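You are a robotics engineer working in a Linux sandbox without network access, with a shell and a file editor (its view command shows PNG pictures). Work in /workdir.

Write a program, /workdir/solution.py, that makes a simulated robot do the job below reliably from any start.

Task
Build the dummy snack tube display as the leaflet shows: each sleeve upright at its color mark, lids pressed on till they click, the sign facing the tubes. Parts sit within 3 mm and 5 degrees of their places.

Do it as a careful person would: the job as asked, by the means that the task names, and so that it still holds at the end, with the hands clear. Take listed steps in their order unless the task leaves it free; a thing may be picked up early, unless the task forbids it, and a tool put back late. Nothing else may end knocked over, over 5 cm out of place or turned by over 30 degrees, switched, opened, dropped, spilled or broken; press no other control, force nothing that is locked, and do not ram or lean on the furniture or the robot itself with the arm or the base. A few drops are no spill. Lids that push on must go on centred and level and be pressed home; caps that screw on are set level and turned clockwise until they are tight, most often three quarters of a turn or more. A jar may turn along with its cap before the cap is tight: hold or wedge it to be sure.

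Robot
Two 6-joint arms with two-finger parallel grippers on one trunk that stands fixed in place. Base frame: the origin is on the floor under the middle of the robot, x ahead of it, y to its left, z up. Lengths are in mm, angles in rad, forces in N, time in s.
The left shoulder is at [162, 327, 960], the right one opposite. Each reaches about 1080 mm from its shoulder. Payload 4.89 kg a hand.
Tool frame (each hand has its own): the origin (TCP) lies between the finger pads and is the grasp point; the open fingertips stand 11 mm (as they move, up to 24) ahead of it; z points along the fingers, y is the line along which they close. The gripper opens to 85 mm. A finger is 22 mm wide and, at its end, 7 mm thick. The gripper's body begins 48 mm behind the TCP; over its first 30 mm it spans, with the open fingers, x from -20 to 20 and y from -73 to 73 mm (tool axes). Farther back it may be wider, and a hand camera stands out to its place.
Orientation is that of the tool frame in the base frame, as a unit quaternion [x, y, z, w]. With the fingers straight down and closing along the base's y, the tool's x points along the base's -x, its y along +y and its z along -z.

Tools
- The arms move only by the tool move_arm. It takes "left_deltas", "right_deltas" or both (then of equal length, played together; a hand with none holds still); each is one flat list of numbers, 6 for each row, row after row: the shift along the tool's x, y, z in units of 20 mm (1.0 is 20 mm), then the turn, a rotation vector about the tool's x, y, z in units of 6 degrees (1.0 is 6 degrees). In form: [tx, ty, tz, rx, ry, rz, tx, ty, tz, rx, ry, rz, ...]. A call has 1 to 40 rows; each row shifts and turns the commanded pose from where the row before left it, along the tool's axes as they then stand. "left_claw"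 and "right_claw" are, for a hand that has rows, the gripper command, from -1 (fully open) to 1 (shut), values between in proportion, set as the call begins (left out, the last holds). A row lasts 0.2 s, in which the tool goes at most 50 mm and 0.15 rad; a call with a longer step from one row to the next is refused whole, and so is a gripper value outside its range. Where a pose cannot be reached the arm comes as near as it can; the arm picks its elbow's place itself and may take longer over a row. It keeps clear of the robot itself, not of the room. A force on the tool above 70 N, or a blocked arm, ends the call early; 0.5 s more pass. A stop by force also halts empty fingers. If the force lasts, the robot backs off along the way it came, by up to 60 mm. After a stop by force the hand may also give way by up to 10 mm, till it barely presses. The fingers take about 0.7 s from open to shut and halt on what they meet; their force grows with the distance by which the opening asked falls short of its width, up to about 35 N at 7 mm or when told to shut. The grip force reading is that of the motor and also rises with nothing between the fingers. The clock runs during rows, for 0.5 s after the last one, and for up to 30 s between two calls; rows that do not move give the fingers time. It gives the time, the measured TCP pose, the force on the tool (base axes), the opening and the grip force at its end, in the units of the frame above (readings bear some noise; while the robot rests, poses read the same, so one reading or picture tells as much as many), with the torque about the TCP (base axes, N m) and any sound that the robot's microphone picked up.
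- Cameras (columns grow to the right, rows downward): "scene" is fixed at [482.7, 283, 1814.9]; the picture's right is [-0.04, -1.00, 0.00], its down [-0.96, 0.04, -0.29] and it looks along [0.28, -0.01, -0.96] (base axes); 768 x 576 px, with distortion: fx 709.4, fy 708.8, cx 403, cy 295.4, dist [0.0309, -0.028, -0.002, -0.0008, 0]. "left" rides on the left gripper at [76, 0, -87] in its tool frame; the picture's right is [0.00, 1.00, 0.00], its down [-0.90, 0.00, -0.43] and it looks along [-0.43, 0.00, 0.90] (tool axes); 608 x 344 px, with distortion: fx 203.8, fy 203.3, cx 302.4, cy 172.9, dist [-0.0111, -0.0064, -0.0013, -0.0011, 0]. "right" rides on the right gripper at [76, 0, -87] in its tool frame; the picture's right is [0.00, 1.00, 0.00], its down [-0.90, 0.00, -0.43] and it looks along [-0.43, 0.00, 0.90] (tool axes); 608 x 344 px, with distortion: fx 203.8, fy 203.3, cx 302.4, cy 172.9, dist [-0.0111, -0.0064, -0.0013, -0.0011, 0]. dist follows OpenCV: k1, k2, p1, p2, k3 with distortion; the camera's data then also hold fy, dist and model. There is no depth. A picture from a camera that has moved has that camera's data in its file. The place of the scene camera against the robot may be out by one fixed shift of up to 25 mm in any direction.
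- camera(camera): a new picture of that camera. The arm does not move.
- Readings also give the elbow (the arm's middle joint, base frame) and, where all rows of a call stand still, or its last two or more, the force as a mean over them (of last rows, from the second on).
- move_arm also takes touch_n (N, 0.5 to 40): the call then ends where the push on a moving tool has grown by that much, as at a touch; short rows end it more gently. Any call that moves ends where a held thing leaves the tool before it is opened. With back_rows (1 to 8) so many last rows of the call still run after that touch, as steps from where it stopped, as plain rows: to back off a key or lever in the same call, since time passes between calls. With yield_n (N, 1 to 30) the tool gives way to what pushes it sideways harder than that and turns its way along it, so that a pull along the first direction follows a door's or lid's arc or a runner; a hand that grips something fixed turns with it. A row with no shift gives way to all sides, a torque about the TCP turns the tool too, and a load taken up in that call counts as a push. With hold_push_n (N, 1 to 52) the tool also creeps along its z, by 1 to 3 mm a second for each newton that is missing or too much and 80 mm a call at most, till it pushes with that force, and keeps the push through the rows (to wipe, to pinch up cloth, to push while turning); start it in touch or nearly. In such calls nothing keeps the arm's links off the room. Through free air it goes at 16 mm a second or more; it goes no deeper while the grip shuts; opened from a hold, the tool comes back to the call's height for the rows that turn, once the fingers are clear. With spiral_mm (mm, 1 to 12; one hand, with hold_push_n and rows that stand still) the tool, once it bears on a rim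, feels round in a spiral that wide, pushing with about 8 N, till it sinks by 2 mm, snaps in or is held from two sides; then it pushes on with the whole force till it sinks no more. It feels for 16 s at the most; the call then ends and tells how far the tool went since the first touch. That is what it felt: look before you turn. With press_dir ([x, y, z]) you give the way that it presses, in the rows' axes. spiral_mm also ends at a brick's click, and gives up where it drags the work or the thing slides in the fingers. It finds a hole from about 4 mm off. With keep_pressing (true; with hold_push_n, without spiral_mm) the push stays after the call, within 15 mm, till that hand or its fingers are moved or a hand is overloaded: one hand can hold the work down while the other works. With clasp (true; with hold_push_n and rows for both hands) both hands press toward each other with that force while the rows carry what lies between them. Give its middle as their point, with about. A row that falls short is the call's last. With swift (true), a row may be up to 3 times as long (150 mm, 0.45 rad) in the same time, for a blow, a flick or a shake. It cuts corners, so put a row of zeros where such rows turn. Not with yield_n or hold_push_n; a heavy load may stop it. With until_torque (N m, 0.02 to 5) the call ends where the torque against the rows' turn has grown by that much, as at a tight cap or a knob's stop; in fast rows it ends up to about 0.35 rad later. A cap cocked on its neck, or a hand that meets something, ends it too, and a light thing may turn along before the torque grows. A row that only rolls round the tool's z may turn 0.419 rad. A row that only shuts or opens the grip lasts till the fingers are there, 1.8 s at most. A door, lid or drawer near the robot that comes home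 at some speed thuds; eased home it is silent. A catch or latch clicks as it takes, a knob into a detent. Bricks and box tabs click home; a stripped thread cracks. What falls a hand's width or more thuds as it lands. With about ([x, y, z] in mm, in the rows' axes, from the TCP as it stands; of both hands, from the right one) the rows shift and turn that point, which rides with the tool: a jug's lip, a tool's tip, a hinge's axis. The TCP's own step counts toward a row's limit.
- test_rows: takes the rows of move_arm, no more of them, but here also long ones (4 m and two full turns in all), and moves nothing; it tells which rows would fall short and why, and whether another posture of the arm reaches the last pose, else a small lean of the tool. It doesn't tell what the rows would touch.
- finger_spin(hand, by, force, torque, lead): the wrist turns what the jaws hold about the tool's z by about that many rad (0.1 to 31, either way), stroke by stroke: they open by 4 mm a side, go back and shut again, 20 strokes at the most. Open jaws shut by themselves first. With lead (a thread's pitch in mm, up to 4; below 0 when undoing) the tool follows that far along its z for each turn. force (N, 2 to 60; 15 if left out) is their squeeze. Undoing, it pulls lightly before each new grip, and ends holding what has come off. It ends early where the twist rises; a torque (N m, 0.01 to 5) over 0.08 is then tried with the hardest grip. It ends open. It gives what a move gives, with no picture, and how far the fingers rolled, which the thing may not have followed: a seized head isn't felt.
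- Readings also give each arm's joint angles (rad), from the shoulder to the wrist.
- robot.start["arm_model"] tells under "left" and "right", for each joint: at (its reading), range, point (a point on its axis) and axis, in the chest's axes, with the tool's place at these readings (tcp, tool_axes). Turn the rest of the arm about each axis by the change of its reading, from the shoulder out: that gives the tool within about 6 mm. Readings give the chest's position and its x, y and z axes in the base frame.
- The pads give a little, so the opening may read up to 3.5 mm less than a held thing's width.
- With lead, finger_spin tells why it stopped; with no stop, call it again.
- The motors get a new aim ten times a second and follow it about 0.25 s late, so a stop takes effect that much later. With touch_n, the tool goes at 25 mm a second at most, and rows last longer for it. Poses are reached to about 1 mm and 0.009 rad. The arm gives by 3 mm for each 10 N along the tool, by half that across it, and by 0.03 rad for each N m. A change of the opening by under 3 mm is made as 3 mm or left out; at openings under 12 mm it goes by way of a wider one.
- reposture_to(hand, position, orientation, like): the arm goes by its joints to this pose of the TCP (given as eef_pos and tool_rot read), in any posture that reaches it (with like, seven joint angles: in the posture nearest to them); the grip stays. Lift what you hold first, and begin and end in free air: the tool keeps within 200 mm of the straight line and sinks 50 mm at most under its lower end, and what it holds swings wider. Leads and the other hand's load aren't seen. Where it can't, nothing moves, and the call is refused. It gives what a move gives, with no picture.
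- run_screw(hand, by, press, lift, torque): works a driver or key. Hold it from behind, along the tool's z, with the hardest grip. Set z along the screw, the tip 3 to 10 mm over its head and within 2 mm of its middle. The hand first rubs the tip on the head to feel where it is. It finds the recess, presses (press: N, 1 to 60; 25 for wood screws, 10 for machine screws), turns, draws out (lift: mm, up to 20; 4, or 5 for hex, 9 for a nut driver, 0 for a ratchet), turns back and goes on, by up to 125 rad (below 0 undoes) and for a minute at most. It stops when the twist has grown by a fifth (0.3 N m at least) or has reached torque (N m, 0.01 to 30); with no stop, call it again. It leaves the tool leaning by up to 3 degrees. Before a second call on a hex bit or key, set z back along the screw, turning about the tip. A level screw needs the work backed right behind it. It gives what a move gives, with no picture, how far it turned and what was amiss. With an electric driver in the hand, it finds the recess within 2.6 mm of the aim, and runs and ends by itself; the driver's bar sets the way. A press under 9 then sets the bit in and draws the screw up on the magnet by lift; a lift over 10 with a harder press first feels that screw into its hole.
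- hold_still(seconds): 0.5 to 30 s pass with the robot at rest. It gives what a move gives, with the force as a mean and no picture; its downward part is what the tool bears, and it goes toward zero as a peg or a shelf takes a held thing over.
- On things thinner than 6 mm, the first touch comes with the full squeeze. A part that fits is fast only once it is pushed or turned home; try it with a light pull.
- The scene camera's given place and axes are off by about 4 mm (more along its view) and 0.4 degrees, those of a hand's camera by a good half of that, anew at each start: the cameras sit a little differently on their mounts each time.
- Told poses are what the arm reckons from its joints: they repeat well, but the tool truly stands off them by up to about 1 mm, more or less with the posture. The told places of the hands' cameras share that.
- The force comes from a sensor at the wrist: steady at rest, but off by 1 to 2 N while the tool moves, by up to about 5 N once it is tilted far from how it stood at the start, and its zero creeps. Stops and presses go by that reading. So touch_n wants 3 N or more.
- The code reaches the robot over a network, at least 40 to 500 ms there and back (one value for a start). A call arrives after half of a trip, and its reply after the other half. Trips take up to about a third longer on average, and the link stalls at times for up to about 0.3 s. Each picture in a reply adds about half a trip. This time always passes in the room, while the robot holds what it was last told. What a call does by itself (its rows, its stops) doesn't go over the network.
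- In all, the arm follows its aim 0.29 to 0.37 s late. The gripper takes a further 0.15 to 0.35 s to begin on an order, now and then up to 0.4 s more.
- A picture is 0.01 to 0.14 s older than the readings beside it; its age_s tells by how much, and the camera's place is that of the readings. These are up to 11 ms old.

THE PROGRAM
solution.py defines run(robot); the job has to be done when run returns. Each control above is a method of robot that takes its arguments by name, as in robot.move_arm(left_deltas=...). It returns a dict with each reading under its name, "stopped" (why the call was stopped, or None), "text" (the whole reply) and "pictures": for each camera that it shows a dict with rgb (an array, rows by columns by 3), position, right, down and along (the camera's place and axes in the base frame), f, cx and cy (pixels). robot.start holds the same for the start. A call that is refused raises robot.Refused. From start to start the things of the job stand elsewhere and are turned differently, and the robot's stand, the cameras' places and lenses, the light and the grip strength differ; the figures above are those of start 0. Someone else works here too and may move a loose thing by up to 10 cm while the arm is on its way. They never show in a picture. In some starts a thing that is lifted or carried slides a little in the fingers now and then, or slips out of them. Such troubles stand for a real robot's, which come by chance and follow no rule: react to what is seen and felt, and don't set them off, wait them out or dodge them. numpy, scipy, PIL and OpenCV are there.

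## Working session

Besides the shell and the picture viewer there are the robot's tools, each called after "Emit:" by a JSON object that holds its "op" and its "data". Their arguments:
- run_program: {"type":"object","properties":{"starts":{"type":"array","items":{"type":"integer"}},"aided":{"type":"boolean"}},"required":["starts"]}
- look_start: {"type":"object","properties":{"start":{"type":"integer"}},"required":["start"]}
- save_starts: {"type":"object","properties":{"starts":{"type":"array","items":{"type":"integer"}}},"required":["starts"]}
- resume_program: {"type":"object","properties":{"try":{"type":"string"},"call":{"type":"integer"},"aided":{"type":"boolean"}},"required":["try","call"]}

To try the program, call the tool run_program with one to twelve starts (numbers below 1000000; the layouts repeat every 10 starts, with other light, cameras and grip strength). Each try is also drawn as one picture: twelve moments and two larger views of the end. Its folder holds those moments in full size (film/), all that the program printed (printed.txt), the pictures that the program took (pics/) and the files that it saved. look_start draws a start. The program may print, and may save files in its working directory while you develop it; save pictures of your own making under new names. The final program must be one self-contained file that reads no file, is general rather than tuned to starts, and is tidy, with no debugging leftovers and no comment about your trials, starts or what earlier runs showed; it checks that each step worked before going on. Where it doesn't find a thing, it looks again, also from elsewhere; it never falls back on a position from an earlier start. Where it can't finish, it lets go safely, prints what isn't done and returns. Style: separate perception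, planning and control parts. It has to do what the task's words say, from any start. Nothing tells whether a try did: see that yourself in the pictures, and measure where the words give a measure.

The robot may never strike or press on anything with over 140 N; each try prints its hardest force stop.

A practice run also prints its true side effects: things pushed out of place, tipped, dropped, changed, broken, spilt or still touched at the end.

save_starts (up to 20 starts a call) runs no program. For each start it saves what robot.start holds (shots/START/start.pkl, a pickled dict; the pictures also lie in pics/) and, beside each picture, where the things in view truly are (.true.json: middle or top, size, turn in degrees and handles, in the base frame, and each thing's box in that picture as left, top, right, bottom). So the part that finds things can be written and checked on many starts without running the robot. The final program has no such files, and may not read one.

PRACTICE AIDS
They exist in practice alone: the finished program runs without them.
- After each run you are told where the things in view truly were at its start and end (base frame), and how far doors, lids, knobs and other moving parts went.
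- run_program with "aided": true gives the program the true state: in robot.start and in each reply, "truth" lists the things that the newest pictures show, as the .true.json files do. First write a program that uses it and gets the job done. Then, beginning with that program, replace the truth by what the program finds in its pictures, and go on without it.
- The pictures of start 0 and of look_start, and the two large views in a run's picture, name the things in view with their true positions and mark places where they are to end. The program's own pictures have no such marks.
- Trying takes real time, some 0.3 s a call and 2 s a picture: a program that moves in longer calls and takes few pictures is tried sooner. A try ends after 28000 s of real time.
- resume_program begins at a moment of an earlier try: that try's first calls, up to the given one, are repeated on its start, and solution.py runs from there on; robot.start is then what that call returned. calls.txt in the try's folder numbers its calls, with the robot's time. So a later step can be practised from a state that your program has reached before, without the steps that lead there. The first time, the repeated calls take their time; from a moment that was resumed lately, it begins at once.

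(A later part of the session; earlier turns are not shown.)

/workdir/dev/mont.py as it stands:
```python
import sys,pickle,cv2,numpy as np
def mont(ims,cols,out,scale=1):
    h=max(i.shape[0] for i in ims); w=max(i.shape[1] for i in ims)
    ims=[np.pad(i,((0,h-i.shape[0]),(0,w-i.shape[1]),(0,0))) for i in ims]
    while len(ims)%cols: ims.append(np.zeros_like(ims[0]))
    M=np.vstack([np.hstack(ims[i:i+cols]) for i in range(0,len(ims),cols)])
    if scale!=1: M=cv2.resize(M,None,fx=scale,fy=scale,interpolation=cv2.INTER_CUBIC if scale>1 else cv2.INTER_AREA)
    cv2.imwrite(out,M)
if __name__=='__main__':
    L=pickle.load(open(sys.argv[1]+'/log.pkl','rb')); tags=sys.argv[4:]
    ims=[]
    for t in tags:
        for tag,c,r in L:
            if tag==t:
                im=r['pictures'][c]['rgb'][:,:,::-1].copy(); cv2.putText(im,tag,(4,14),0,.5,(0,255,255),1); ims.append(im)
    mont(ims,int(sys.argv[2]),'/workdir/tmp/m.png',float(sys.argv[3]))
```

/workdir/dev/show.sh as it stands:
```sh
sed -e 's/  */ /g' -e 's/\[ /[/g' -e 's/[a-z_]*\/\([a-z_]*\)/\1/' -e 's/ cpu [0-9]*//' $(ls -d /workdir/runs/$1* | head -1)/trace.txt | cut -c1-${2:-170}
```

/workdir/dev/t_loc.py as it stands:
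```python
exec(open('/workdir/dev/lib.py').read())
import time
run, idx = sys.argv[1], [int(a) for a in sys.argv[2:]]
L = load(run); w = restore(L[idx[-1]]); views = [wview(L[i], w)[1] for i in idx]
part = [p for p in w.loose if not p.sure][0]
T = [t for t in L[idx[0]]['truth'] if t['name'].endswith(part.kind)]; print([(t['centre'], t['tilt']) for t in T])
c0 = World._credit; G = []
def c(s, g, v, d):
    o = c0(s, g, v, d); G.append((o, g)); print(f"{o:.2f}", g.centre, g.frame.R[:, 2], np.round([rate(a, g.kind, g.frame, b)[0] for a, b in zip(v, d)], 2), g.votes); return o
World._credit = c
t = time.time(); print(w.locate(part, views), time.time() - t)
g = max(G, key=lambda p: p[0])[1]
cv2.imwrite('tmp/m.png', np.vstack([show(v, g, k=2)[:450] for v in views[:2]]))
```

View /workdir/tmp/m.png

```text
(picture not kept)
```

```bash
cd /workdir/dev; cat p1_see.py
```

```text
# ======================================================================================
# Perception
# ======================================================================================

ANY_TINT = (0.0, 0.0, 0.0)
BRIGHT = (0.58, 0.58, 0.58)
DARK = (-0.58, -0.58, -0.58)
YELLOW = (0.55, 0.55, -0.63)
WARM = (0.71, 0.0, -0.71)
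PINK = (0.71, -0.71, 0.0)
HUES = {"yellow": (42, 72, 0.18), "wood": (16, 54, 0.24), "green": (85, 170, 0.3), "pink": (300, 358, 0.3),
        "blue": (198, 245, 0.35)}     # from, to (degrees) and the least saturation
SLIVER = 0.015      # the angle under which a face's two edges run together


def camera_frame(picture):
    axes = np.array([picture["right"], picture["down"], picture["along"]], float).T
    return Frame(np.array(picture["position"], float), Rotation.from_matrix(axes).as_matrix())


@dataclass
class Calibration:
    """A camera's true frame in the told one, and by how much what it shows may still be out."""
    slack: float
    correction: Frame = ORIGIN


class View:
    """One picture with its camera."""

    def __init__(self, picture, calibration):
        self.told, self.calibration = camera_frame(picture), calibration
        self.frame = self.told @ calibration.correction
        self.focal = np.array([picture["f"], picture.get("fy", picture["f"])], float)
        self.middle = np.array([picture["cx"], picture["cy"]], float)
        self.dist = np.array(picture.get("dist", np.zeros(5)), float)
        self.rgb = cv2.GaussianBlur(np.asarray(picture["rgb"], np.float32), (0, 0), 0.6)
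        self.size = np.array(self.rgb.shape[1::-1])
        self.robot_depth = np.full(self.rgb.shape[:2], np.inf, np.float32)

    @cached_property
    def colors(self):
        """For each name of a colour, the pixels that have it."""
        hue, saturation, value = cv2.split(cv2.cvtColor(self.rgb / 255, cv2.COLOR_RGB2HSV))
        grey = saturation < 0.3
        dull = value[grey & (value > 0.1) & (value < 0.62) & np.isinf(self.robot_depth)]
        table = np.median(dull) if dull.size else 0.4
        found = {name: (hue > low) & (hue < high) & (saturation > least) & (value > 0.12)
                 for name, (low, high, least) in HUES.items()}
        glaring = value > 0.92
        found["wood"] &= (hue < 42) | (glaring & (saturation < 0.5))
        found["yellow"] &= (saturation > 0.5) | (value > 0.75)
        wood, white = found["wood"], grey & (value > 1.5 * table)
        bore = (wood & (value < 1.6 * table)) | (value < 0.5 * table)
        found.update({"grey": grey, "pale": grey & (value > 1.05 * table), "white": white, "table": grey & ~white,
                      "lit wood": wood & (value > table), "no wood": ~wood, "glare": grey & (value > 0.97),
                      "tube": np.logical_or.reduce([found[name] for name in COLORS] + [bore]),
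                      "print": found["pink"] | found["yellow"] | wood})
        return found

    @cached_property
    def grain(self):
        """How clearly the picture changes along one direction, as the cosine and sine of twice its angle."""
        dx, dy = (cv2.Sobel(self.rgb, cv2.CV_32F, *order) / 8 for order in ((1, 0), (0, 1)))
        xx, yy, xy = (cv2.GaussianBlur(product.sum(-1), (0, 0), 0.8) for product in (dx * dx, dy * dy, dx * dy))
        return np.stack([xx - yy, 2 * xy], -1) / (xx + yy + 10.0 ** 2)[..., None]

    def lens(self, local):
        """Pixels of points given in the camera's frame."""
        flat = local[..., :2] / np.maximum(local[..., 2:], 5.0)
        x, y = flat[..., 0], flat[..., 1]
        k1, k2, p1, p2, k3 = self.dist
        r2 = np.minimum(x * x + y * y, 4.0)
        gain = 1 + r2 * (k1 + r2 * (k2 + r2 * k3))
        near = r2 < 4.0
        bent = np.stack([x * gain + near * (2 * p1 * x * y + p2 * (r2 + 2 * x * x)),
                         y * gain + near * (p1 * (r2 + 2 * y * y) + 2 * p2 * x * y)], -1)
        return bent * self.focal + self.middle

    def pixels(self, points):
        return self.lens(self.frame.to_local(points))

    def error(self, places):
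        """How well this picture tells the place of what stands there."""
        rays = self.frame.p - places
        return self.calibration.slack + 0.7 * (rays ** 2).sum(-1) / (self.focal[0] * np.maximum(rays[..., 2], 10))

    def inside(self, pixels, margin=2):
        return ((pixels >= margin) & (pixels <= self.size - 1 - margin)).all(-1)

    def at(self, image, pixels):
        """An image's values at the nearest pixels."""
        whole = np.clip(np.rint(pixels), 0, self.size - 1).astype(int)
        return image[whole[..., 1], whole[..., 0]]

    def _cover(self, depth, points, distance):
        local = self.frame.to_local(points)
        local = local[local[:, 2] > 10]
        if len(local) >= 3:
            hull = cv2.convexHull(np.rint(np.clip(self.lens(local), -4000, 4000)).astype(np.int32))
            x, y, w, h = cv2.boundingRect(hull)
            window = depth[max(y, 0):max(y + h, 0), max(x, 0):max(x + w, 0)]
            if window.size:
                mask = np.zeros(window.shape, np.uint8)
                cv2.fillConvexPoly(mask, hull - (max(x, 0), max(y, 0)), 1)
                window[(mask > 0) & (window > distance)] = distance

    def mask_robot(self, balls):
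        """Marks what the robot hides, given as balls (x, y, z, radius)."""
        angles = np.arange(10) * np.pi / 5
        for *centre, radius in balls:
            ray = centre - self.frame.p
            if np.linalg.norm(ray) > radius + 10:
                side = unit(np.cross(ray, self.frame.R[:, 0]))
                ring = np.outer(np.cos(angles), side) + np.outer(np.sin(angles), unit(np.cross(ray, side)))
                self._cover(self.robot_depth, centre + 1.08 * radius * ring, np.linalg.norm(ray) - radius - 80)

    def depth_of(self, things):
        """For each pixel, how far away the robot or the nearest of these things is."""
        depth = self.robot_depth.copy()
        for thing in things:
            if thing.kind != "stand":
                self._cover(depth, thing.surface(), np.linalg.norm(thing.centre - self.frame.p))
        return cv2.erode(depth, np.ones((5, 5), np.uint8))

    def unhidden(self, local, depth):
        pixels = self.lens(local)
        return (self.inside(pixels) & (local[..., 2] > 20)
                & (np.linalg.norm(local, axis=-1) < self.at(depth, pixels)))

    def find_edges(self, pixels, normals, tints, reach):
        """Looks along each normal for an edge whose inner side has more of the tint.

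        Returns the edges' offsets in pixels, their strengths and how much brighter their inner sides are.
        """
        steps = np.arange(-math.ceil(2 * reach) - 2, math.ceil(2 * reach) + 3) / 2
        along = normals[:, ::-1] * [1, -1]
        profile = 0.0
        for aside in (-1.0, 0.0, 1.0):
            samples = (pixels + aside * along)[:, None] + steps[:, None] * normals[:, None]
            profile = profile + cv2.remap(self.rgb, samples.astype(np.float32), None, cv2.INTER_CUBIC,
                                          borderMode=cv2.BORDER_REPLICATE) / 3
        fall = profile[:, :-2] - profile[:, 2:]
        contrast = np.linalg.norm(fall, axis=-1)
        tinted = np.maximum(np.einsum("nsc,nc->ns", fall, tints) - 1.0, 0)
        strength = np.where(tints.any(1)[:, None], np.sqrt(tinted * contrast), contrast)
        before, here, after = strength[:, :-2], strength[:, 1:-1], strength[:, 2:]
        places = steps[2:-2]
        merit = np.where((here >= before) & (here > after) & (here > 4),
                         np.sqrt(np.abs(here)) * np.exp(-(places / reach) ** 2), 0)
        rows, best = np.arange(len(pixels)), merit.argmax(1)
        a, b, c = before[rows, best], here[rows, best], after[rows, best]
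        offsets = places[best] + 0.25 * np.clip((c - a) / np.maximum(2 * b - a - c, 1e-6), -1, 1)
        return offsets, np.where(merit[rows, best] > 0, b, 0.0), fall[rows, best + 1].mean(-1)


@dataclass
class Outline:
    """Points on a thing's edges in its own frame, each with the edge's direction, the way out
    of the thing, the tint of its inner side and whether it is in sight."""
    points: np.ndarray
    tangents: np.ndarray
    outward: np.ndarray
    tints: np.ndarray
    in_sight: np.ndarray

    @staticmethod
    def joined(pieces):
        """Each piece is a tuple of the five fields, broadcast to (eyes, points)."""
        columns = [[np.broadcast_to(value, piece[4].shape + (3,)) for value in piece[:4]] + [piece[4]]
                   for piece in pieces]
        return Outline(*(np.concatenate(column, axis=1) for column in zip(*columns)))

    def first(self, keep):
        """The kept points of the first eye."""
        return Outline(*(value[0][keep] for value in vars(self).values()))


def ring_edge(eyes, count, radius, z, upper, lower, tint, crease=None, below=None):
    """A round edge between two faces, whose normals rise by the given degrees.

    The tint holds where the edge is a contour. Where both faces are in sight, the edge is left
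    out unless its upper side's tint is given as the crease, and the face below is no mere sliver.
    """
    angles = (np.arange(count) + 0.5) * 2 * np.pi / count
    radial = np.stack([np.cos(angles), np.sin(angles), 0 * angles], 1)
    points = radius * radial + z * UP
    rays = eyes[:, None] - points

    def normal(degrees):
        return math.cos(math.radians(degrees)) * radial + math.sin(math.radians(degrees)) * UP

    over, under = (rays * normal(upper)).sum(-1), (rays * normal(lower)).sum(-1)
    both, in_sight = (over > 0) & (under > 0), (over > 0) != (under > 0)
    if crease:
        in_sight |= both & (under * (below or 1e3) > SLIVER * (rays ** 2).sum(-1))
    middle = (upper + lower) / 2
    return (points, np.cross(UP, radial), np.where(both[..., None], normal(middle - 90), normal(middle)),
            np.where(both[..., None], crease or tint, tint), in_sight)


def side_edges(eyes, count, radius, low, high, tint):
    """The two lines along which a cylinder's side turns away from the eye."""
    distance = np.hypot(eyes[:, 0], eyes[:, 1])
    spread = np.arccos(np.clip(radius / np.maximum(distance, 1e-6), 0, 1))
    angles = np.arctan2(eyes[:, 1], eyes[:, 0])[:, None] + spread[:, None] * np.repeat([-1, 1], count)
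    radial = np.stack([np.cos(angles), np.sin(angles), 0 * angles], -1)
    heights = np.tile(low + (high - low) * (np.arange(count) + 0.5) / count, 2)
    in_sight = np.broadcast_to((distance > 1.3 * radius)[:, None], angles.shape)
    return radius * radial + heights[:, None] * UP, UP, radial, tint, in_sight


def line_edge(eyes, spacing, a, b, outward, tint, face=UP, unless=None):
    """A straight edge of a face. It is left out where the face across it (unless) shows as a sliver."""
    a, b, face = np.array(a, float), np.array(b, float), np.array(face, float)
    count = max(1, round((np.linalg.norm(b - a) - 4) / spacing))
    points = (a + b) / 2 + np.outer((np.arange(count) + 0.5) / count - 0.5, b - a - 4 * unit(b - a))
    rays = eyes[:, None] - points
    in_sight = unit(rays) @ face > 0.08
    if unless:
        width = (rays @ np.array(outward, float)) * unless / (rays ** 2).sum(-1)
        in_sight &= (width < 0) | (width > SLIVER)
    return points, unit(b - a), np.array(outward, float), tint, in_sight


def rectangle_edges(eyes, spacing, middle, half, z, tint, sides=(0, 1, 2, 3), unless=None):
    corners = [(middle[0] + sx * half[0], middle[1] + sy * half[1], z)
               for sx, sy in ((-1, -1), (1, -1), (1, 1), (-1, 1), (-1, -1))]
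    outward = [(0, -1, 0), (1, 0, 0), (0, 1, 0), (-1, 0, 0)]
    return [line_edge(eyes, spacing, corners[i], corners[i + 1], outward[i], tint, unless=unless) for i in sides]


def face_edges(eyes, spacing, kind, side, tint, stripe=0.0):
    """The edges of a card's front (side -1) or back below a stripe along its top, the bottom one first."""
    width, thickness, height = np.array(BOXES[kind]) - stripe * UP
    corners = [(x * width / 2, side * thickness / 2, z * height) for x, z in ((-1, 0), (1, 0), (1, 1), (-1, 1), (-1, 0))]
    outward = [(0, 0, -1), (1, 0, 0), (0, 0, 1), (-1, 0, 0)]
    return [line_edge(eyes, spacing, a, b, out, tint, (0, side, 0)) for a, b, out in zip(corners, corners[1:], outward)]


def outline(kind, eyes, density=1.0, aloft=False):
    """The edges of a kind of thing, as seen from each of some places in its own frame.

    The sides of weights and lids mirror what is below, so other edges show when they are aloft.
    """
    n, spacing = round(64 * density), 3.0 / density
    if kind in SHAPES:
        radius, top = SHAPES[kind].radius, SHAPES[kind].height
    if kind == "weight":
        pieces = [ring_edge(eyes, n, radius, DISC_HEIGHT, 90, 0, ANY_TINT, ANY_TINT),
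                  ring_edge(eyes, n if aloft else n // 2, KNOB_TOP_RADIUS, top, 90, 40, ANY_TINT, ANY_TINT),
                  ring_edge(eyes, n, radius, 0.0, -18 if aloft else -90, -90, ANY_TINT, ANY_TINT),
                  side_edges(eyes, n // 16, KNOB_RADIUS, DISC_HEIGHT, top - 3, ANY_TINT)]
    elif kind == "core":
        pieces = [ring_edge(eyes, n, CORE_TOP_RADIUS, top, 90, 30, WARM, ANY_TINT),
                  ring_edge(eyes, n, radius, top - CORE_TAPER, 30, 0, WARM, BRIGHT, top),
                  ring_edge(eyes, n, radius, 0.0, 0, -90, WARM),
                  ring_edge(eyes, n // 2, CORE_BORE, 0.0, -90, -90, BRIGHT, BRIGHT),
                  side_edges(eyes, n // 4, radius, 0.0, top - CORE_TAPER, WARM)]
    elif kind == "sleeve":
        pieces = [ring_edge(eyes, n, radius, top, 90, 0, ANY_TINT, ANY_TINT),
                  ring_edge(eyes, n, SLEEVE_BORE, top, 90, 90, DARK, DARK),
                  ring_edge(eyes, n, radius - 0.8, SLEEVE_BAND, 0, 0, DARK, DARK, top),
                  side_edges(eyes, n // 4, radius, SLEEVE_BAND, top, ANY_TINT)]
    elif kind == "lid":
        pieces = [ring_edge(eyes, n, radius, top, 90, 0, YELLOW, *((ANY_TINT,) if aloft else (BRIGHT, top))),
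                  ring_edge(eyes, n, radius, 0.0, -12 if aloft else 0, -90, YELLOW),
                  side_edges(eyes, n // 16, radius, 0.0, top, YELLOW)]
    elif kind == "stand":
        pieces = rectangle_edges(eyes, spacing, (0, 0), STAND_HALF, STAND_HEIGHT, BRIGHT, unless=STAND_HEIGHT)
        pieces += rectangle_edges(eyes, spacing, (0, SLOT_Y), SLOT_HALF, STAND_HEIGHT, DARK)
        for x in POCKET_X:
            pieces += rectangle_edges(eyes, spacing, (x, MARK_Y), MARK_HALF, STAND_HEIGHT, DARK, (1, 2, 3))
    elif kind == "leaflet":
        pieces = face_edges(eyes, 3 * spacing, kind, -1, BRIGHT)
    elif kind == "sign":
        pieces = face_edges(eyes, spacing, kind, -1, PINK, SIGN_STRIPE) + face_edges(eyes, spacing, kind, 1, ANY_TINT)
        pieces += rectangle_edges(eyes, spacing, (0, 0), (SIGN_HALF, BOXES[kind][1] / 2), SIGN_HEIGHT, BRIGHT, (0, 2))
    elif kind == "rest":
        pieces = rectangle_edges(eyes, spacing, (0, 0), REST_HALF, REST_HEIGHT, WARM)
        pieces = [piece[:4] + (piece[4] & (piece[0][:, 1] * eyes[:, 1:2] > -3000),) for piece in pieces]
        for side in (-1, 1):
            pieces += [(piece[0] + REST_FLOOR * UP,) + piece[1:4] + (piece[4] | (np.abs(unit(eyes)[:, 1:2]) < 0.1),)
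                       for piece in face_edges(eyes, 2 * spacing, "sign", side, ANY_TINT)[1:]]
    return Outline.joined(pieces)


class Sighting:
    """The edges of one thing in one view, found near where they are expected, but for those that are in a socket."""

    def __init__(self, view, kind, depth, socket=None, aloft=False):
        self.view, self.kind, self.depth, self.socket, self.aloft = view, kind, depth, socket, aloft

    def search(self, pose, reach):
        """The pose is the thing's frame in the camera's."""
        edges = outline(self.kind, pose.inverse().p[None], aloft=self.aloft)
        local = pose.to_world(edges.points[0])
        sunk = self.socket is not None and self.socket.distance(self.view.frame.to_world(local)) < 1
        edges = edges.first(edges.in_sight[0] & self.view.unhidden(local, self.depth) & np.logical_not(sunk))
        self.points = edges.points
        pixels = self.view.lens(pose.to_world(edges.points))
        normals = unit(self.view.lens(pose.to_world(edges.points + 0.2 * edges.tangents)) - pixels)[:, ::-1] * [1, -1]
        out = self.view.lens(pose.to_world(edges.points + 0.2 * edges.outward)) - pixels
        self.normals = normals * np.where((normals * out).sum(1) < 0, -1, 1)[:, None]
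        offsets = strengths = brighter = np.zeros(0)
        if len(pixels):
            offsets, strengths, brighter = self.view.find_edges(pixels, self.normals, edges.tints, reach)
        self.glow = np.tanh(brighter / 30)
        self.found = pixels + offsets[:, None] * self.normals
        self.trust = strengths ** 2 / (strengths ** 2 + 12.0 ** 2)

    def errors(self, pose, glow=0.0):
        """In pixels along the normals. Bright things look wider by the glow."""
        return ((self.view.lens(pose.to_world(self.points)) - self.found) * self.normals).sum(1) + glow * self.glow


@dataclass
class Fit:
    values: np.ndarray
    spread: np.ndarray      # what is left of each value's uncertainty
    match: float            # the share of the edges in sight that were found where they belong
    count: int


def adjust(sightings, model, spread, reaches=(4.0, 2.5, 1.5, 1.5), start=None):
    """Fits values, each near zero within its spread, so that the edges meet those in the pictures.

    For the values, the model gives each sighting's (pose, glow).
    """
    spread = np.array(spread, float)
    values = np.zeros(len(spread)) if start is None else np.array(start, float)

    def errors(at):
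        return np.concatenate([s.errors(*placed) for s, placed in zip(sightings, model(at))])

    for reach in reaches:
        for sighting, (pose, _) in zip(sightings, model(values)):
            sighting.search(pose, reach)
        trust, error = np.concatenate([s.trust for s in sightings]), errors(values)
        slopes = np.stack([(errors(values + 0.01 * step) - error) * 100 for step in np.diag(spread)], 1)
        move = np.zeros(len(spread))
        for scale in np.array([0.6, 0.4, 0.3, 0.3]) * reach:
            weights = 1.5 * trust / (1 + ((error + slopes @ move) / scale) ** 2) ** 2
            information = slopes.T @ (weights[:, None] * slopes) + np.eye(len(spread))
            move = -np.linalg.solve(information, slopes.T @ (weights * error) + values / spread)
        values = values + move * spread
    match = (trust * (np.abs(errors(values)) < 0.8)).sum() / max(len(trust), 1)
    return Fit(values, spread * np.sqrt(np.diag(np.linalg.inv(information))), match, len(trust))


@dataclass
class Probe:
    """Points of a thing, in its own frame, that show a colour, if they are seen from their side."""
    points: np.ndarray
    color: str
    facing: tuple = (0, 0, 0)
    least_cosine: float = -1.0


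def probes(kind):
    if kind == "stand":
        around = np.r_[grid((-152, 152), (-40, 0, 40), [12]), grid((-110, -40, 40, 110), (-77, 77), [12])]
        return [Probe(grid((-128, -44, 44, 128), (-38, 0, 32), [STAND_HEIGHT]), "white"), Probe(around, "table")]
    if kind == "leaflet":
        row = np.linspace(-198, 198, 9)
        return [Probe(np.r_[grid(row, [0], [12]), grid((-200, 200), [0], (60, 110, 160, 210))], "white"),
                Probe(np.r_[grid(row, [-10], [-12]), grid((-224, 224), [0], (10, 40))], "table")]
    if kind == "rest":
        around = np.r_[grid((-74, 74), (-20, 20), [12]), grid((-45, 0, 45), (-44, 44), [12])]
        halves = [Probe(grid((-52, -18, 18, 52), [18 * side], [REST_HEIGHT]), "wood", (0, side, 0), -0.03)
                  for side in (-1, 1)]
        return halves + [Probe(around, "no wood"),
                         Probe(grid((-88, 0, 88), [0], (35, 100, 170)), "print", (0, -1, 0), 0.15),
                         Probe(grid((-88, 0, 88), [0], (35, 100, 170)), "grey", (0, 1, 0), 0.15)]
    radius, top = SHAPES[kind].radius, SHAPES[kind].height
    ring = 0.7 * radius * np.array([heading(angle) for angle in np.arange(6) * np.pi / 3])
    if kind == "weight":
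        return [Probe(ring + DISC_HEIGHT * UP, "pale")]
    color = {"core": "lit wood", "sleeve": "tube", "lid": "yellow"}[kind]
    return [Probe(np.r_[ring + (top - 3) * UP, ring + 0.4 * top * UP], color)]


def color_scores(view, kind, places, axes, depth, glare=False):
    """For each place, how well the picture's colours suit a thing that stands there.

    The axes hold for all places, or there are some for each. With glare, washed-out pixels suit too.
    """
    scores = np.ones(len(places))
    for probe in probes(kind):
        local = view.frame.to_local(places[:, None] + probe.points @ np.swapaxes(axes, -1, -2))
        seen, pixels = view.unhidden(local, depth), view.lens(local)
        suits = view.at(view.colors[probe.color], pixels) | (glare and view.at(view.colors["glare"], pixels))
        share = (suits & seen).sum(1) / np.maximum(seen.sum(1), 0.6 * len(probe.points))
        facing = (unit(view.frame.p - places) * (axes @ probe.facing)).sum(-1) > probe.least_cosine
        scores *= np.where(facing, share, 1.0)
    return scores


def edge_scores(view, kind, places, axes, depth, aloft=False):
    """The same for the directions of the picture's edges. Also gives the share of the outline in sight."""
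    scores, shares = [], []
    for some in np.array_split(np.arange(len(places)), len(places) // 1500 + 1):
        own = axes if axes.ndim == 2 else axes[some]
        edges = outline(kind, ((view.frame.p - places[some])[:, None] @ own)[:, 0], 0.4, aloft)
        to_camera = np.swapaxes(own, -1, -2) @ view.frame.R
        local = view.frame.to_local(places[some])[:, None] + edges.points @ to_camera
        pixels = view.lens(local)
        x, y = np.moveaxis(unit(view.lens(local + 0.3 * edges.tangents @ to_camera) - pixels), -1, 0)
        seen = edges.in_sight & view.unhidden(local, depth)
        grain = view.at(view.grain, pixels)
        agreement = ((y * y - x * x) * grain[..., 0] - 2 * x * y * grain[..., 1]) * seen
        count = np.maximum(edges.in_sight.sum(1), 1)
        scores.append(agreement.sum(1) / np.maximum(seen.sum(1), 0.6 * count))
        shares.append(seen.sum(1) / count)
    return np.concatenate(scores), np.concatenate(shares)


def find(view, kind, ground, depth, tilt=0.0, count=4):
    """The likeliest frames of a kind of thing that rests on some of the ground's points, with their scores."""
    is_round = kind in SHAPES
    step = {"leaflet": 0.04, "stand": 0.07, "rest": 0.1}.get(kind, 0.17)
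    yaws = [0.0] if is_round and abs(math.sin(tilt)) < 0.1 else np.arange(0, 2 * np.pi, step)
    pixels = view.pixels(ground + Thing(kind, resting(kind, np.zeros(3), 0.0, tilt)).centre)
    nearby = cv2.blur(view.colors[probes(kind)[0].color].astype(np.float32), (21, 21))
    ground = ground[view.inside(pixels, -20) & (view.at(nearby, pixels) > 0.1)]
    tries = []
    for yaw in yaws:
        origin = resting(kind, np.zeros(3), yaw, tilt)
        colors = color_scores(view, kind, ground + origin.p, origin.R, depth)
        likely = colors > 0.35
        edges = edge_scores(view, kind, ground[likely] + origin.p, origin.R, depth)[0]
        tries.append(np.c_[colors[likely] * (0.2 + edges), ground[likely], np.full(len(edges), yaw)])
    tries = np.vstack(tries)
    found = []
    while len(tries) and len(found) < count:
        best = tries[tries[:, 0].argmax()]
        tries = tries[np.linalg.norm(tries[:, 1:3] - best[1:3], axis=1) > (30 if is_round else 70)]
        found.append(climb(view, kind, best[1:4], best[4], tilt, depth, len(yaws) > 1 and step))
    return sorted(found, key=lambda pair: -pair[0])


def climb(view, kind, place, yaw, tilt, depth, yaw_step):
    """Betters a rough place and yaw on ever finer grids. Returns (score, frame)."""
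    turns = (0, np.pi) if kind in ("stand", "rest") else (0,)
    for size in (4.0, 2.0, 1.0) if kind not in SHAPES else (1.5, 0.7):
        places, tries = place + grid(*[np.arange(-3, 4) * size] * 2, [0]), []
        for angle in yaw + np.add.outer(turns, np.arange(-3, 4) * yaw_step * size / 8 if yaw_step else [0]).ravel():
            origin = resting(kind, np.zeros(3), angle, tilt)
            scores = (edge_scores(view, kind, places + origin.p, origin.R, depth)[0]
                      * np.sqrt(color_scores(view, kind, places + origin.p, origin.R, depth)))
            tries.append((scores.max(), scores.argmax(), angle))
        score, index, yaw = max(tries)
        place = places[index]
    return score, resting(kind, place, yaw, tilt)


def swarm(views, depths, kind, centres, directions):
    """Breeds guesses at a round part's middle and axis toward what suits several views. Returns its best frame."""
    random, half = np.random.default_rng(0), SHAPES[kind].height / 2
    for scatter in (9.0, 7.0, 5.0, 4.0, 3.0, 2.0, 1.5, 1.0, 0.0):
        axes = axes_along(directions)
        places = centres - half * axes[..., 2]
        colors = sum(color_scores(view, kind, places, axes, depth) for view, depth in zip(views, depths))
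        likely = np.argsort(-colors)[:700]
        edges = sum(edge_scores(view, kind, places[likely], axes[likely], depth)[0] for view, depth in zip(views, depths))
        best = likely[np.argsort(-colors[likely] * (0.25 + edges / len(views)))[:35]]
        parents = np.resize(best, 700)
        noise = random.normal(0, scatter, (700, 6)) * random.random((700, 1)) * (np.arange(700) >= len(best))[:, None]
        centres, directions = centres[parents] + noise[:, :3], axes[parents, :, 2] + noise[:, 3:] / 30
    return Frame(places[best[0]], axes[best[0]])
```

```bash
cd /workdir; cat dev/p0_head.py | sed -n 1,242p; python3 dev/t_loc.py 036_start50 19 20 21
```

```text
"""Builds the snack tube display: weights, cores, sleeves, lids, then the sign.

The file has five parts: the model of the things, perception, planning, control and the job.
Lengths are in mm, angles in rad, forces in N, places in the robot's base frame.
"""
import collections
import itertools
import math
from dataclasses import dataclass, field, replace
from functools import cached_property, partial

import cv2
import numpy as np
from scipy.sparse.csgraph import dijkstra
from scipy.spatial.distance import cdist
from scipy.spatial.transform import Rotation

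# ======================================================================================
# The things
# ======================================================================================

UP = np.array([0.0, 0.0, 1.0])
NOMINAL_TABLE_Z = 740.0
COLORS = ("green", "pink", "blue")

# The stand's x runs along it and its y from the marks to the slot. The sign is printed on its -y face.
BOXES = {"stand": (270.0, 120.0, 23.0), "sign": (200.0, 3.0, 180.0), "rest": (120.0, 56.0, 21.0),
         "leaflet": (420.0, 4.0, 297.0)}
STAND_HALF, STAND_HEIGHT = (135.0, 60.0), 23.0
POCKET_X, POCKET_Y, POCKET_DEPTH = (-87.0, 0.0, 87.0), -14.0, 5.0
MARK_HALF, MARK_Y = (26.0, 6.5), -53.5
SLOT_HALF, SLOT_Y, SLOT_DEPTH = (101.0, 1.9), 46.05, 17.0
SIGN_HALF, SIGN_HEIGHT, SIGN_STRIPE = 100.0, 180.0, 6.0
REST_HALF, REST_HEIGHT, REST_FLOOR = (60.0, 28.0), 21.0, 5.0
LEAFLET_LEAN = math.radians(30)

DISC_HEIGHT, KNOB_RADIUS, KNOB_TOP_RADIUS = 9.5, 11.0, 9.4
CORE_TOP_RADIUS, CORE_TAPER, CORE_BORE = 21.8, 2.5, 11.5
SLEEVE_BORE, SLEEVE_BAND = 24.3, 6.5


@dataclass(frozen=True)
class Shape:
    """A round part: its size, where and how hard it is gripped, and how it joins the display."""
    radius: float
    height: float
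    grip_width: float
    tip_height: float       # of the fingertips over the part's foot
    squeeze: float          # how far the opening asked falls short of the width
    seat: float             # of its foot over the pocket's floor, once it is home
    entry: float            # the same, where it first meets what it goes on


SHAPES = {
    "weight": Shape(27.0, 29.0, 22.0, 12.0, 22.0, 0.0, POCKET_DEPTH),
    "core": Shape(24.0, 82.5, 48.0, 52.0, 20.0, DISC_HEIGHT, 29.0),
    "sleeve": Shape(27.0, 86.0, 54.0, 56.0, 4.0, DISC_HEIGHT, DISC_HEIGHT + 82.5),
    "lid": Shape(29.35, 14.5, 59.0, 2.0, 7.0, DISC_HEIGHT + 74.0, DISC_HEIGHT + 86.0),
}
DISC = Shape(27.0, DISC_HEIGHT, 54.0, -3.0, 20.0, 0.0, 0.0)      # by which an overturned weight is gripped
FALLEN_TILTS = {"weight": (2.27, np.pi), "core": (np.pi / 2,), "sleeve": (np.pi / 2,), "lid": ()}


def wrap(angle):
    return (angle + np.pi) % (2 * np.pi) - np.pi


def unit(v):
    return v / np.maximum(np.linalg.norm(v, axis=-1, keepdims=True), 1e-9)


def heading(angle):
    return np.array([math.cos(angle), math.sin(angle), 0.0])


def turn_z(angle):
    c, s = math.cos(angle), math.sin(angle)
    return np.array([[c, -s, 0.0], [s, c, 0.0], [0.0, 0.0, 1.0]])


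def turn(vector):
    return Rotation.from_rotvec(vector).as_matrix()


@dataclass(frozen=True, eq=False)
class Frame:
    """A place and its axes (the columns of R)."""
    p: np.ndarray
    R: np.ndarray = field(default_factory=lambda: np.eye(3))

    def __matmul__(self, other):
        axes = self.R @ other.R     # squared up, as rounding errors would grow from fit to fit
        return Frame(self.p + self.R @ other.p, 1.5 * axes - 0.5 * axes @ axes.T @ axes)

    def inverse(self):
        return Frame(-self.R.T @ self.p, self.R.T)

    def to_world(self, points):
        return np.asarray(points, float) @ self.R.T + self.p

    def to_local(self, points):
        return (np.asarray(points, float) - self.p) @ self.R

    def shifted(self, by):
        return Frame(self.p + by, self.R)

    def turned(self, vector, about):
        """Turned by a rotation vector in the base's axes about a point."""
        spin = turn(vector)
        return Frame(about + spin @ (self.p - about), spin @ self.R)

    def carry(self, balls):
        """Balls (x, y, z, radius) given in this frame, in the base's."""
        return np.c_[self.to_world(balls[:, :3]), balls[:, 3]]

    @property
    def yaw(self):
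        return math.atan2(self.R[1, 0], self.R[0, 0])

    @property
    def tilt(self):
        return math.acos(np.clip(self.R[2, 2], -1, 1))


ORIGIN = Frame(np.zeros(3))


def angle_between(a, b):
    return Rotation.from_matrix(a.R.T @ b.R).magnitude()


def standing(x, y, z, yaw=0.0):
    return Frame(np.array([x, y, z], float), turn_z(yaw))


def upside_down(height):
    """The frame of a thing of this height, turned over in its place, in its own."""
    return Frame(height * UP, np.diag([1.0, -1.0, -1.0]))


def axes_along(directions):
    """Axes with these z and a level x."""
    z = unit(directions)
    x = unit(np.cross(z, UP) + [1e-7, 0, 0])
    return np.stack([x, np.cross(z, x), z], -1)


def grid(*axes):
    return np.stack(np.meshgrid(*axes, indexing="ij"), -1).reshape(-1, len(axes)).astype(float)


HAND_CAMERA = Frame(np.array([75.7, 0.0, -87.0]), turn([0, -0.4453, 0]) @ turn_z(np.pi / 2))    # in the tool frame


def fingertip_reach(opening):
    """How far the fingertips stand ahead of the TCP; they swing on a parallel linkage."""
    return math.sqrt(57.5 ** 2 - (opening / 2 - 5.7) ** 2) - 33.0


def hand_balls(opening):
    """The hand as balls (x, y, z, radius) in the tool frame."""
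    half, tip = opening / 2, fingertip_reach(opening)
    balls = []
    for side in (-1, 1):
        for x in (-7.0, 0.0, 7.0):
            balls += [(x, side * (half + 3.7), tip - back, 4.0) for back in (4, 11, 18, 26)]
        balls += [(x, side * (half + 7.5), tip - 16, 4.5) for x in (-6.0, 6.0)]
        for x in (-6.0, 6.0):
            balls += [(x, side * (half + 8), tip - 27, 7.5), (x, side * (half + 10), tip - 40, 9.5),
                      (x, side * (half + 22), tip - 51, 9.5)]
        for share in (0.3, 0.65, 1.0):
            z = (tip - 51) * (1 - share) - 84 * share
            balls += [(x, side * ((half + 22) * (1 - share) + 52 * share), z, 12.0) for x in (-8.0, 8.0)]
        balls += [(x, side * (half + 7), tip - 45, 7.5) for x in (-12.0, 12.0)]
        balls += [(x, side * (half / 2 + 10), (tip - 105) / 2, 9.0) for x in (-11.0, 11.0)]
        balls += [(x, side * 10, -62.0, 13.0) for x in (-8.0, 8.0)] + [(0.0, side * 22, -82.0, 22.0)]
    balls += [(0.0, 0.0, -105.0, 41.0), (0.0, 0.0, -140.0, 46.0)]
    balls += [(82.0, 0.0, -97.0, 22.0), (55.0, 0.0, -112.0, 12.0)]
    balls += [(-48.0, y, z, 22.0) for y in (-15.0, 15.0) for z in (-112.0, -132.0)]
    return np.array(balls)


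@dataclass(eq=False)
class Thing:
    """Something on the table. Its frame's origin is the middle of its foot."""
    kind: str
    frame: Frame
    error: float = 30.0     # how well its place is known
    sure: bool = True       # false while it may have been moved or have fallen
    votes: np.ndarray = field(default_factory=lambda: np.zeros(len(COLORS)))

    @property
    def color(self):
        """A sleeve's colour, once enough of its side has been seen."""
        return COLORS[self.votes.argmax()] if self.votes.max() > 5 + 0.7 * self.votes.sum() else None

    @property
    def upright(self):
        return self.frame.tilt < 0.1

    @property
    def half(self):
        """Half of its size along its own axes."""
        if self.kind in SHAPES:
            shape = SHAPES[self.kind]
            return np.array([shape.radius, shape.radius, shape.height / 2])
        return np.array(BOXES[self.kind]) / 2

    @property
    def centre(self):
        return self.frame.to_world(self.half[2] * UP)

    def surface(self):
        """Points that span its hull."""
        if self.kind in SHAPES:
            angles = np.arange(20) * np.pi / 10
            ring = np.stack([np.cos(angles), np.sin(angles), 0 * angles], 1)
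            levels = [(self.half[0], 0.0), (self.half[0], 2 * self.half[2])]
            if self.kind == "weight":
                levels[1:] = [(self.half[0], DISC_HEIGHT), (KNOB_RADIUS, 2 * self.half[2])]
            return self.frame.to_world(np.vstack([radius * ring + z * UP for radius, z in levels]))
        shares = np.linspace(-1, 1, 7)
        return self.frame.to_world(grid(shares, (-1, 1), shares + 1) * self.half)

    def distance(self, points):
        """How far points lie outside of it."""
        local = self.frame.to_local(points)
        if self.kind not in SHAPES:
            gaps = [np.abs(local - self.half[2] * UP) - self.half]
        else:
            across, pieces = np.hypot(local[..., 0], local[..., 1]), [(self.half[0], self.half[2])]
            if self.kind == "weight":
                pieces = [(self.half[0], DISC_HEIGHT / 2), (KNOB_RADIUS, self.half[2])]
            gaps = [np.stack([across - radius, np.abs(local[..., 2] - half) - half], -1) for radius, half in pieces]
        return np.minimum.reduce([np.linalg.norm(np.maximum(gap, 0), axis=-1) + np.minimum(gap.max(-1), 0)
                                  for gap in gaps])


def resting(kind, place, yaw=0.0, tilt=0.0):
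    """The frame of a thing that rests with its middle over a place, its top tilted toward its +y."""
    thing = Thing(kind, Frame(np.zeros(3), turn_z(yaw) @ turn([-tilt, 0, 0])))
    return thing.frame.shifted(place - np.r_[thing.centre[:2], thing.surface()[:, 2].min()])
[([704.0, 99.0, 754.0], 0), ([884.0, 377.0, 767.0], 37), ([796.0, 292.0, 772.0], 0)]
0.00 [790.78 379.45 767.86] [-0.03  0.02  1.  ] [0.49 0.41 0.43] [0. 0. 0.]
0.49 [812.78 402.43 782.5 ] [ 0.03 -0.72 -0.7 ] [0.11 0.77 0.39] [0. 0. 0.]
0.00 [871.98 375.93 751.19] [-0.62 -0.02 -0.79] [0.31 0.53 0.53] [0. 0. 0.]
0.00 [790.77 379.46 767.86] [-0.03  0.02  1.  ] [0.5  0.41 0.43] [0. 0. 0.]
0.00 [854.89 293.   751.32] [ 0.97  0.05 -0.24] [0.2  0.79 0.87] [0. 0. 0.]
True 11.283732652664185
```

```bash
cd /workdir; ls runs | wc -l; du -sh runs; df -h . | tail -1; grep -l "locate" runs/*/trace.txt | wc -l; grep -h "locate " runs/0[23]*/trace.txt | sed 's/  */ /g' | awk '{print $2,$4}' | sort | uniq -c; cat dev/logs.py; sh dev/show.sh 036_start51 | grep -v '^ [.#]' | grep -n -A14 "setting a core upright" | head -90
```

```text
86
4.6G	runs
/dev/vda        252G  6.4G   75G   8% /
26
      1 104 try_step/relocate
      1 41 try_step/relocate
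      1 44 try_step/relocate
      1 46 try_step/relocate
      1 67 try_step/relocate
      1 74 try_step/relocate
      2 False core
     10 False sleeve
      3 False weight
     15 True core
      6 True lid
     25 True sleeve
     57 True weight
import pickle,cv2,numpy as np,sys,glob
sys.path.insert(0,'/workdir/dev')
from mont import mont
def load(run):
    L=pickle.load(open(sorted(glob.glob(f'/workdir/runs/{run}*'))[0]+'/log.pkl','rb'))
    for e in L: e['pic']['rgb']=cv2.imdecode(e['pic']['rgb'],1)
    return L
if __name__=='__main__':
    L=load(sys.argv[1]); ims=[]
    for t in sys.argv[4:]:
        for i,e in enumerate(L):
            if e['tag']==t or str(i)==t:
                im=e['pic']['rgb'][:,:,::-1].copy()
                if im.shape[0]>400: im=cv2.resize(im,(459,344),interpolation=cv2.INTER_AREA)
                cv2.putText(im,f"{i} {e['tag']}",(4,14),0,.5,(0,255,255),1); ims.append(im)
    mont(ims,int(sys.argv[2]),'/workdir/tmp/m.png',float(sys.argv[3]))
82:--- step 11 call 129: setting a core upright
83-== left core [1021. 323.6 768.4] lean [-103.3 17. ] to [667.6 166.4 821.2] [-82.2 -72. ] cost 140
84- TILTED wooden core [1020. 325. 764.] 90
85:!! setting a core upright: the fingers met something on their way to the core
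86---- step 12 call 132: getting clear
87---- step 13 call 134: examining a core
88- TILTED wooden core [1020. 325. 764.] 90
89- TILTED wooden core [1020. 325. 764.] 90
90- TILTED wooden core [1020. 325. 764.] 90
91- locate True n3 core [1020.9 323.8 767.9] tilt 91 err[0.9 -1.2 3.9] tilt 90 (7s)
92:--- step 14 call 140: setting a core upright
93-== left core [1020.9 323.8 767.9] lean [-103.4 16.2] to [667.6 166.4 821.2] [-82.2 -72. ] cost 140
94- TILTED wooden core [1020. 325. 764.] 90
95:!! setting a core upright: the fingers met something on their way to the core
96---- step 15 call 143: getting clear
97---- step 16 call 145: examining a core
98- TILTED wooden core [1020. 325. 764.] 90
99- TILTED wooden core [1020. 325. 764.] 90
100- TILTED wooden core [1020. 325. 764.] 90
101- locate True n3 core [1021. 323.9 765.2] tilt 90 err[1. -1.1 1.2] tilt 90 (6s)
102:--- step 17 call 151: setting a core upright
103:!! setting a core upright: the core can't be taken
104---- step 18 call 151: getting clear
105---- step 19 call 151: examining a core
106- TILTED wooden core [1020. 325. 764.] 90
107- TILTED wooden core [1020. 325. 764.] 90
108- TILTED wooden core [1020. 325. 764.] 90
109- locate True n3 core [1019.4 321.7 767.3] tilt 95 err[-0.6 -3.3 3.3] tilt 90 (6s)
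110:--- step 20 call 157: setting a core upright
111-== left core [1019.4 321.7 767.3] lean [70.8 -22.9] to [695.9 170. 781.7] [-5. -32.] cost 127
112- TILTED wooden core [1020. 325. 764.] 90
113- TILTED wooden core [1020. 325. 764.] 90
114- measure core [1019.3 322.8 767.3] True e0.5 err[-0.7 -2.2 3.3] tilt 90
115- TILTED wooden core [1023. 323. 764.] 90
116- measure core [1021.2 322.6 768.4] None e0.5 err[-1.8 -0.4 4.4] tilt 90
117- TILTED wooden core [666. 172. 767.] 95
118- measure_held True SLID [-3.4 -0. 8.7] 8.6 err[-1.1 -1.2 1.8] tilt 95
119---- step 21 call 170: examining a core
120- TILTED wooden core [665. 172. 764.] 90
121- TILTED wooden core [665. 172. 764.] 90
122- TILTED wooden core [665. 172. 764.] 90
123- locate True n3 core [665.6 170.9 765.2] tilt 90 err[0.6 -1.1 1.2] tilt 90 (7s)
124:--- step 22 call 176: setting a core upright
125-== left core [665.6 170.9 765.2] lean [-4.3 -32. ] to [661.3 171.8 822.7] [7.8 58. ] cost 67
126- TILTED wooden core [665. 172. 764.] 90
127- TILTED wooden core [665. 172. 764.] 90
128- measure core [666.4 170.8 765.2] True e0.5 err[1.4 -1.2 1.2] tilt 90
129- TILTED wooden core [665. 171. 764.] 90
130- measure core [666.2 170.5 765.2] True e0.5 err[1.2 -0.5 1.2] tilt 90
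131- measure_held True same err[-1.2 -0.9 1.4] tilt 0
132---- step 23 call 188: examining a core
133- locate True n3 core [668. 173.1 782.5] tilt 0 err[0. -0.9 1.5] tilt 0 (8s)
134---- step 24 call 194: adding a core
135-== left core [668. 173.1 782.5] lean [-36.9 -0. ] to [841.7 276. 872.8] [-40. -0.] cost 0
136- measure core [668.4 173. 782.5] True e0.7 err[0.4 -1. 1.5] tilt 0
137- measure core [668.4 173. 782.5] True e0.7 err[0.4 -1. 0.5] tilt 0
138- measure_held True same err[0.2 -1.5 1.3] tilt 0
```

```bash
cd /workdir; sh dev/show.sh 036_start51 | grep -A8 "step 11 call" ; grep "^ # " runs/036_start51*/trace.txt | sed -n 38,52p; python3 dev/logs.py 036_start51 2 1.2 42 43 44 45
```

```text
--- step 11 call 129: setting a core upright
== left core [1021. 323.6 768.4] lean [-103.3 17. ] to [667.6 166.4 821.2] [-82.2 -72. ] cost 140
 . 272.2 take l n38 open=58 p[966.4 395. 869.7] e[-0.3 0.5 0.5] r[1 -3 0] F[0.4 0.2 -0.6] w58.4/0.1 
 # 53 left take
 TILTED wooden core [1020. 325. 764.] 90
 . 278.2 take l n8 touch=8 p[1018.8 352.6 777. ] e[-1.1 1. 3.9] r[3 0 1] F[-2. 0.3 0.7] w58.4/0.1 TOUCH 
!! setting a core upright: the fingers met something on their way to the core
--- step 12 call 132: getting clear
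 . 280.2 get_clear l n3 open=72 p[1018.6 352.7 777.2] e[-0.2 0.1 0.2] r[2 1 0] F[-0.4 -0.5 1.9] w72.4/0.0 
 # 37 left add_part/take cpu 28
 # 38 left add_part/take cpu 28
 # 39 left add_part/take cpu 28
 # 40 left insert/line_up cpu 28
 # 41 left insert/line_up cpu 29
 # 42 left try_step/add_part cpu 30
 # 43 left add_part/take cpu 30
 # 44 left add_part/take cpu 31
 # 45 left add_part/take cpu 31
 # 46 left examine/look_at cpu 32
 # 47 left examine/look_at cpu 32
 # 48 left examine/look_at cpu 32
 # 49 scene search/views_of_table cpu 37
 # 50 left examine/look_at cpu 39
 # 51 left examine/look_at cpu 39
```

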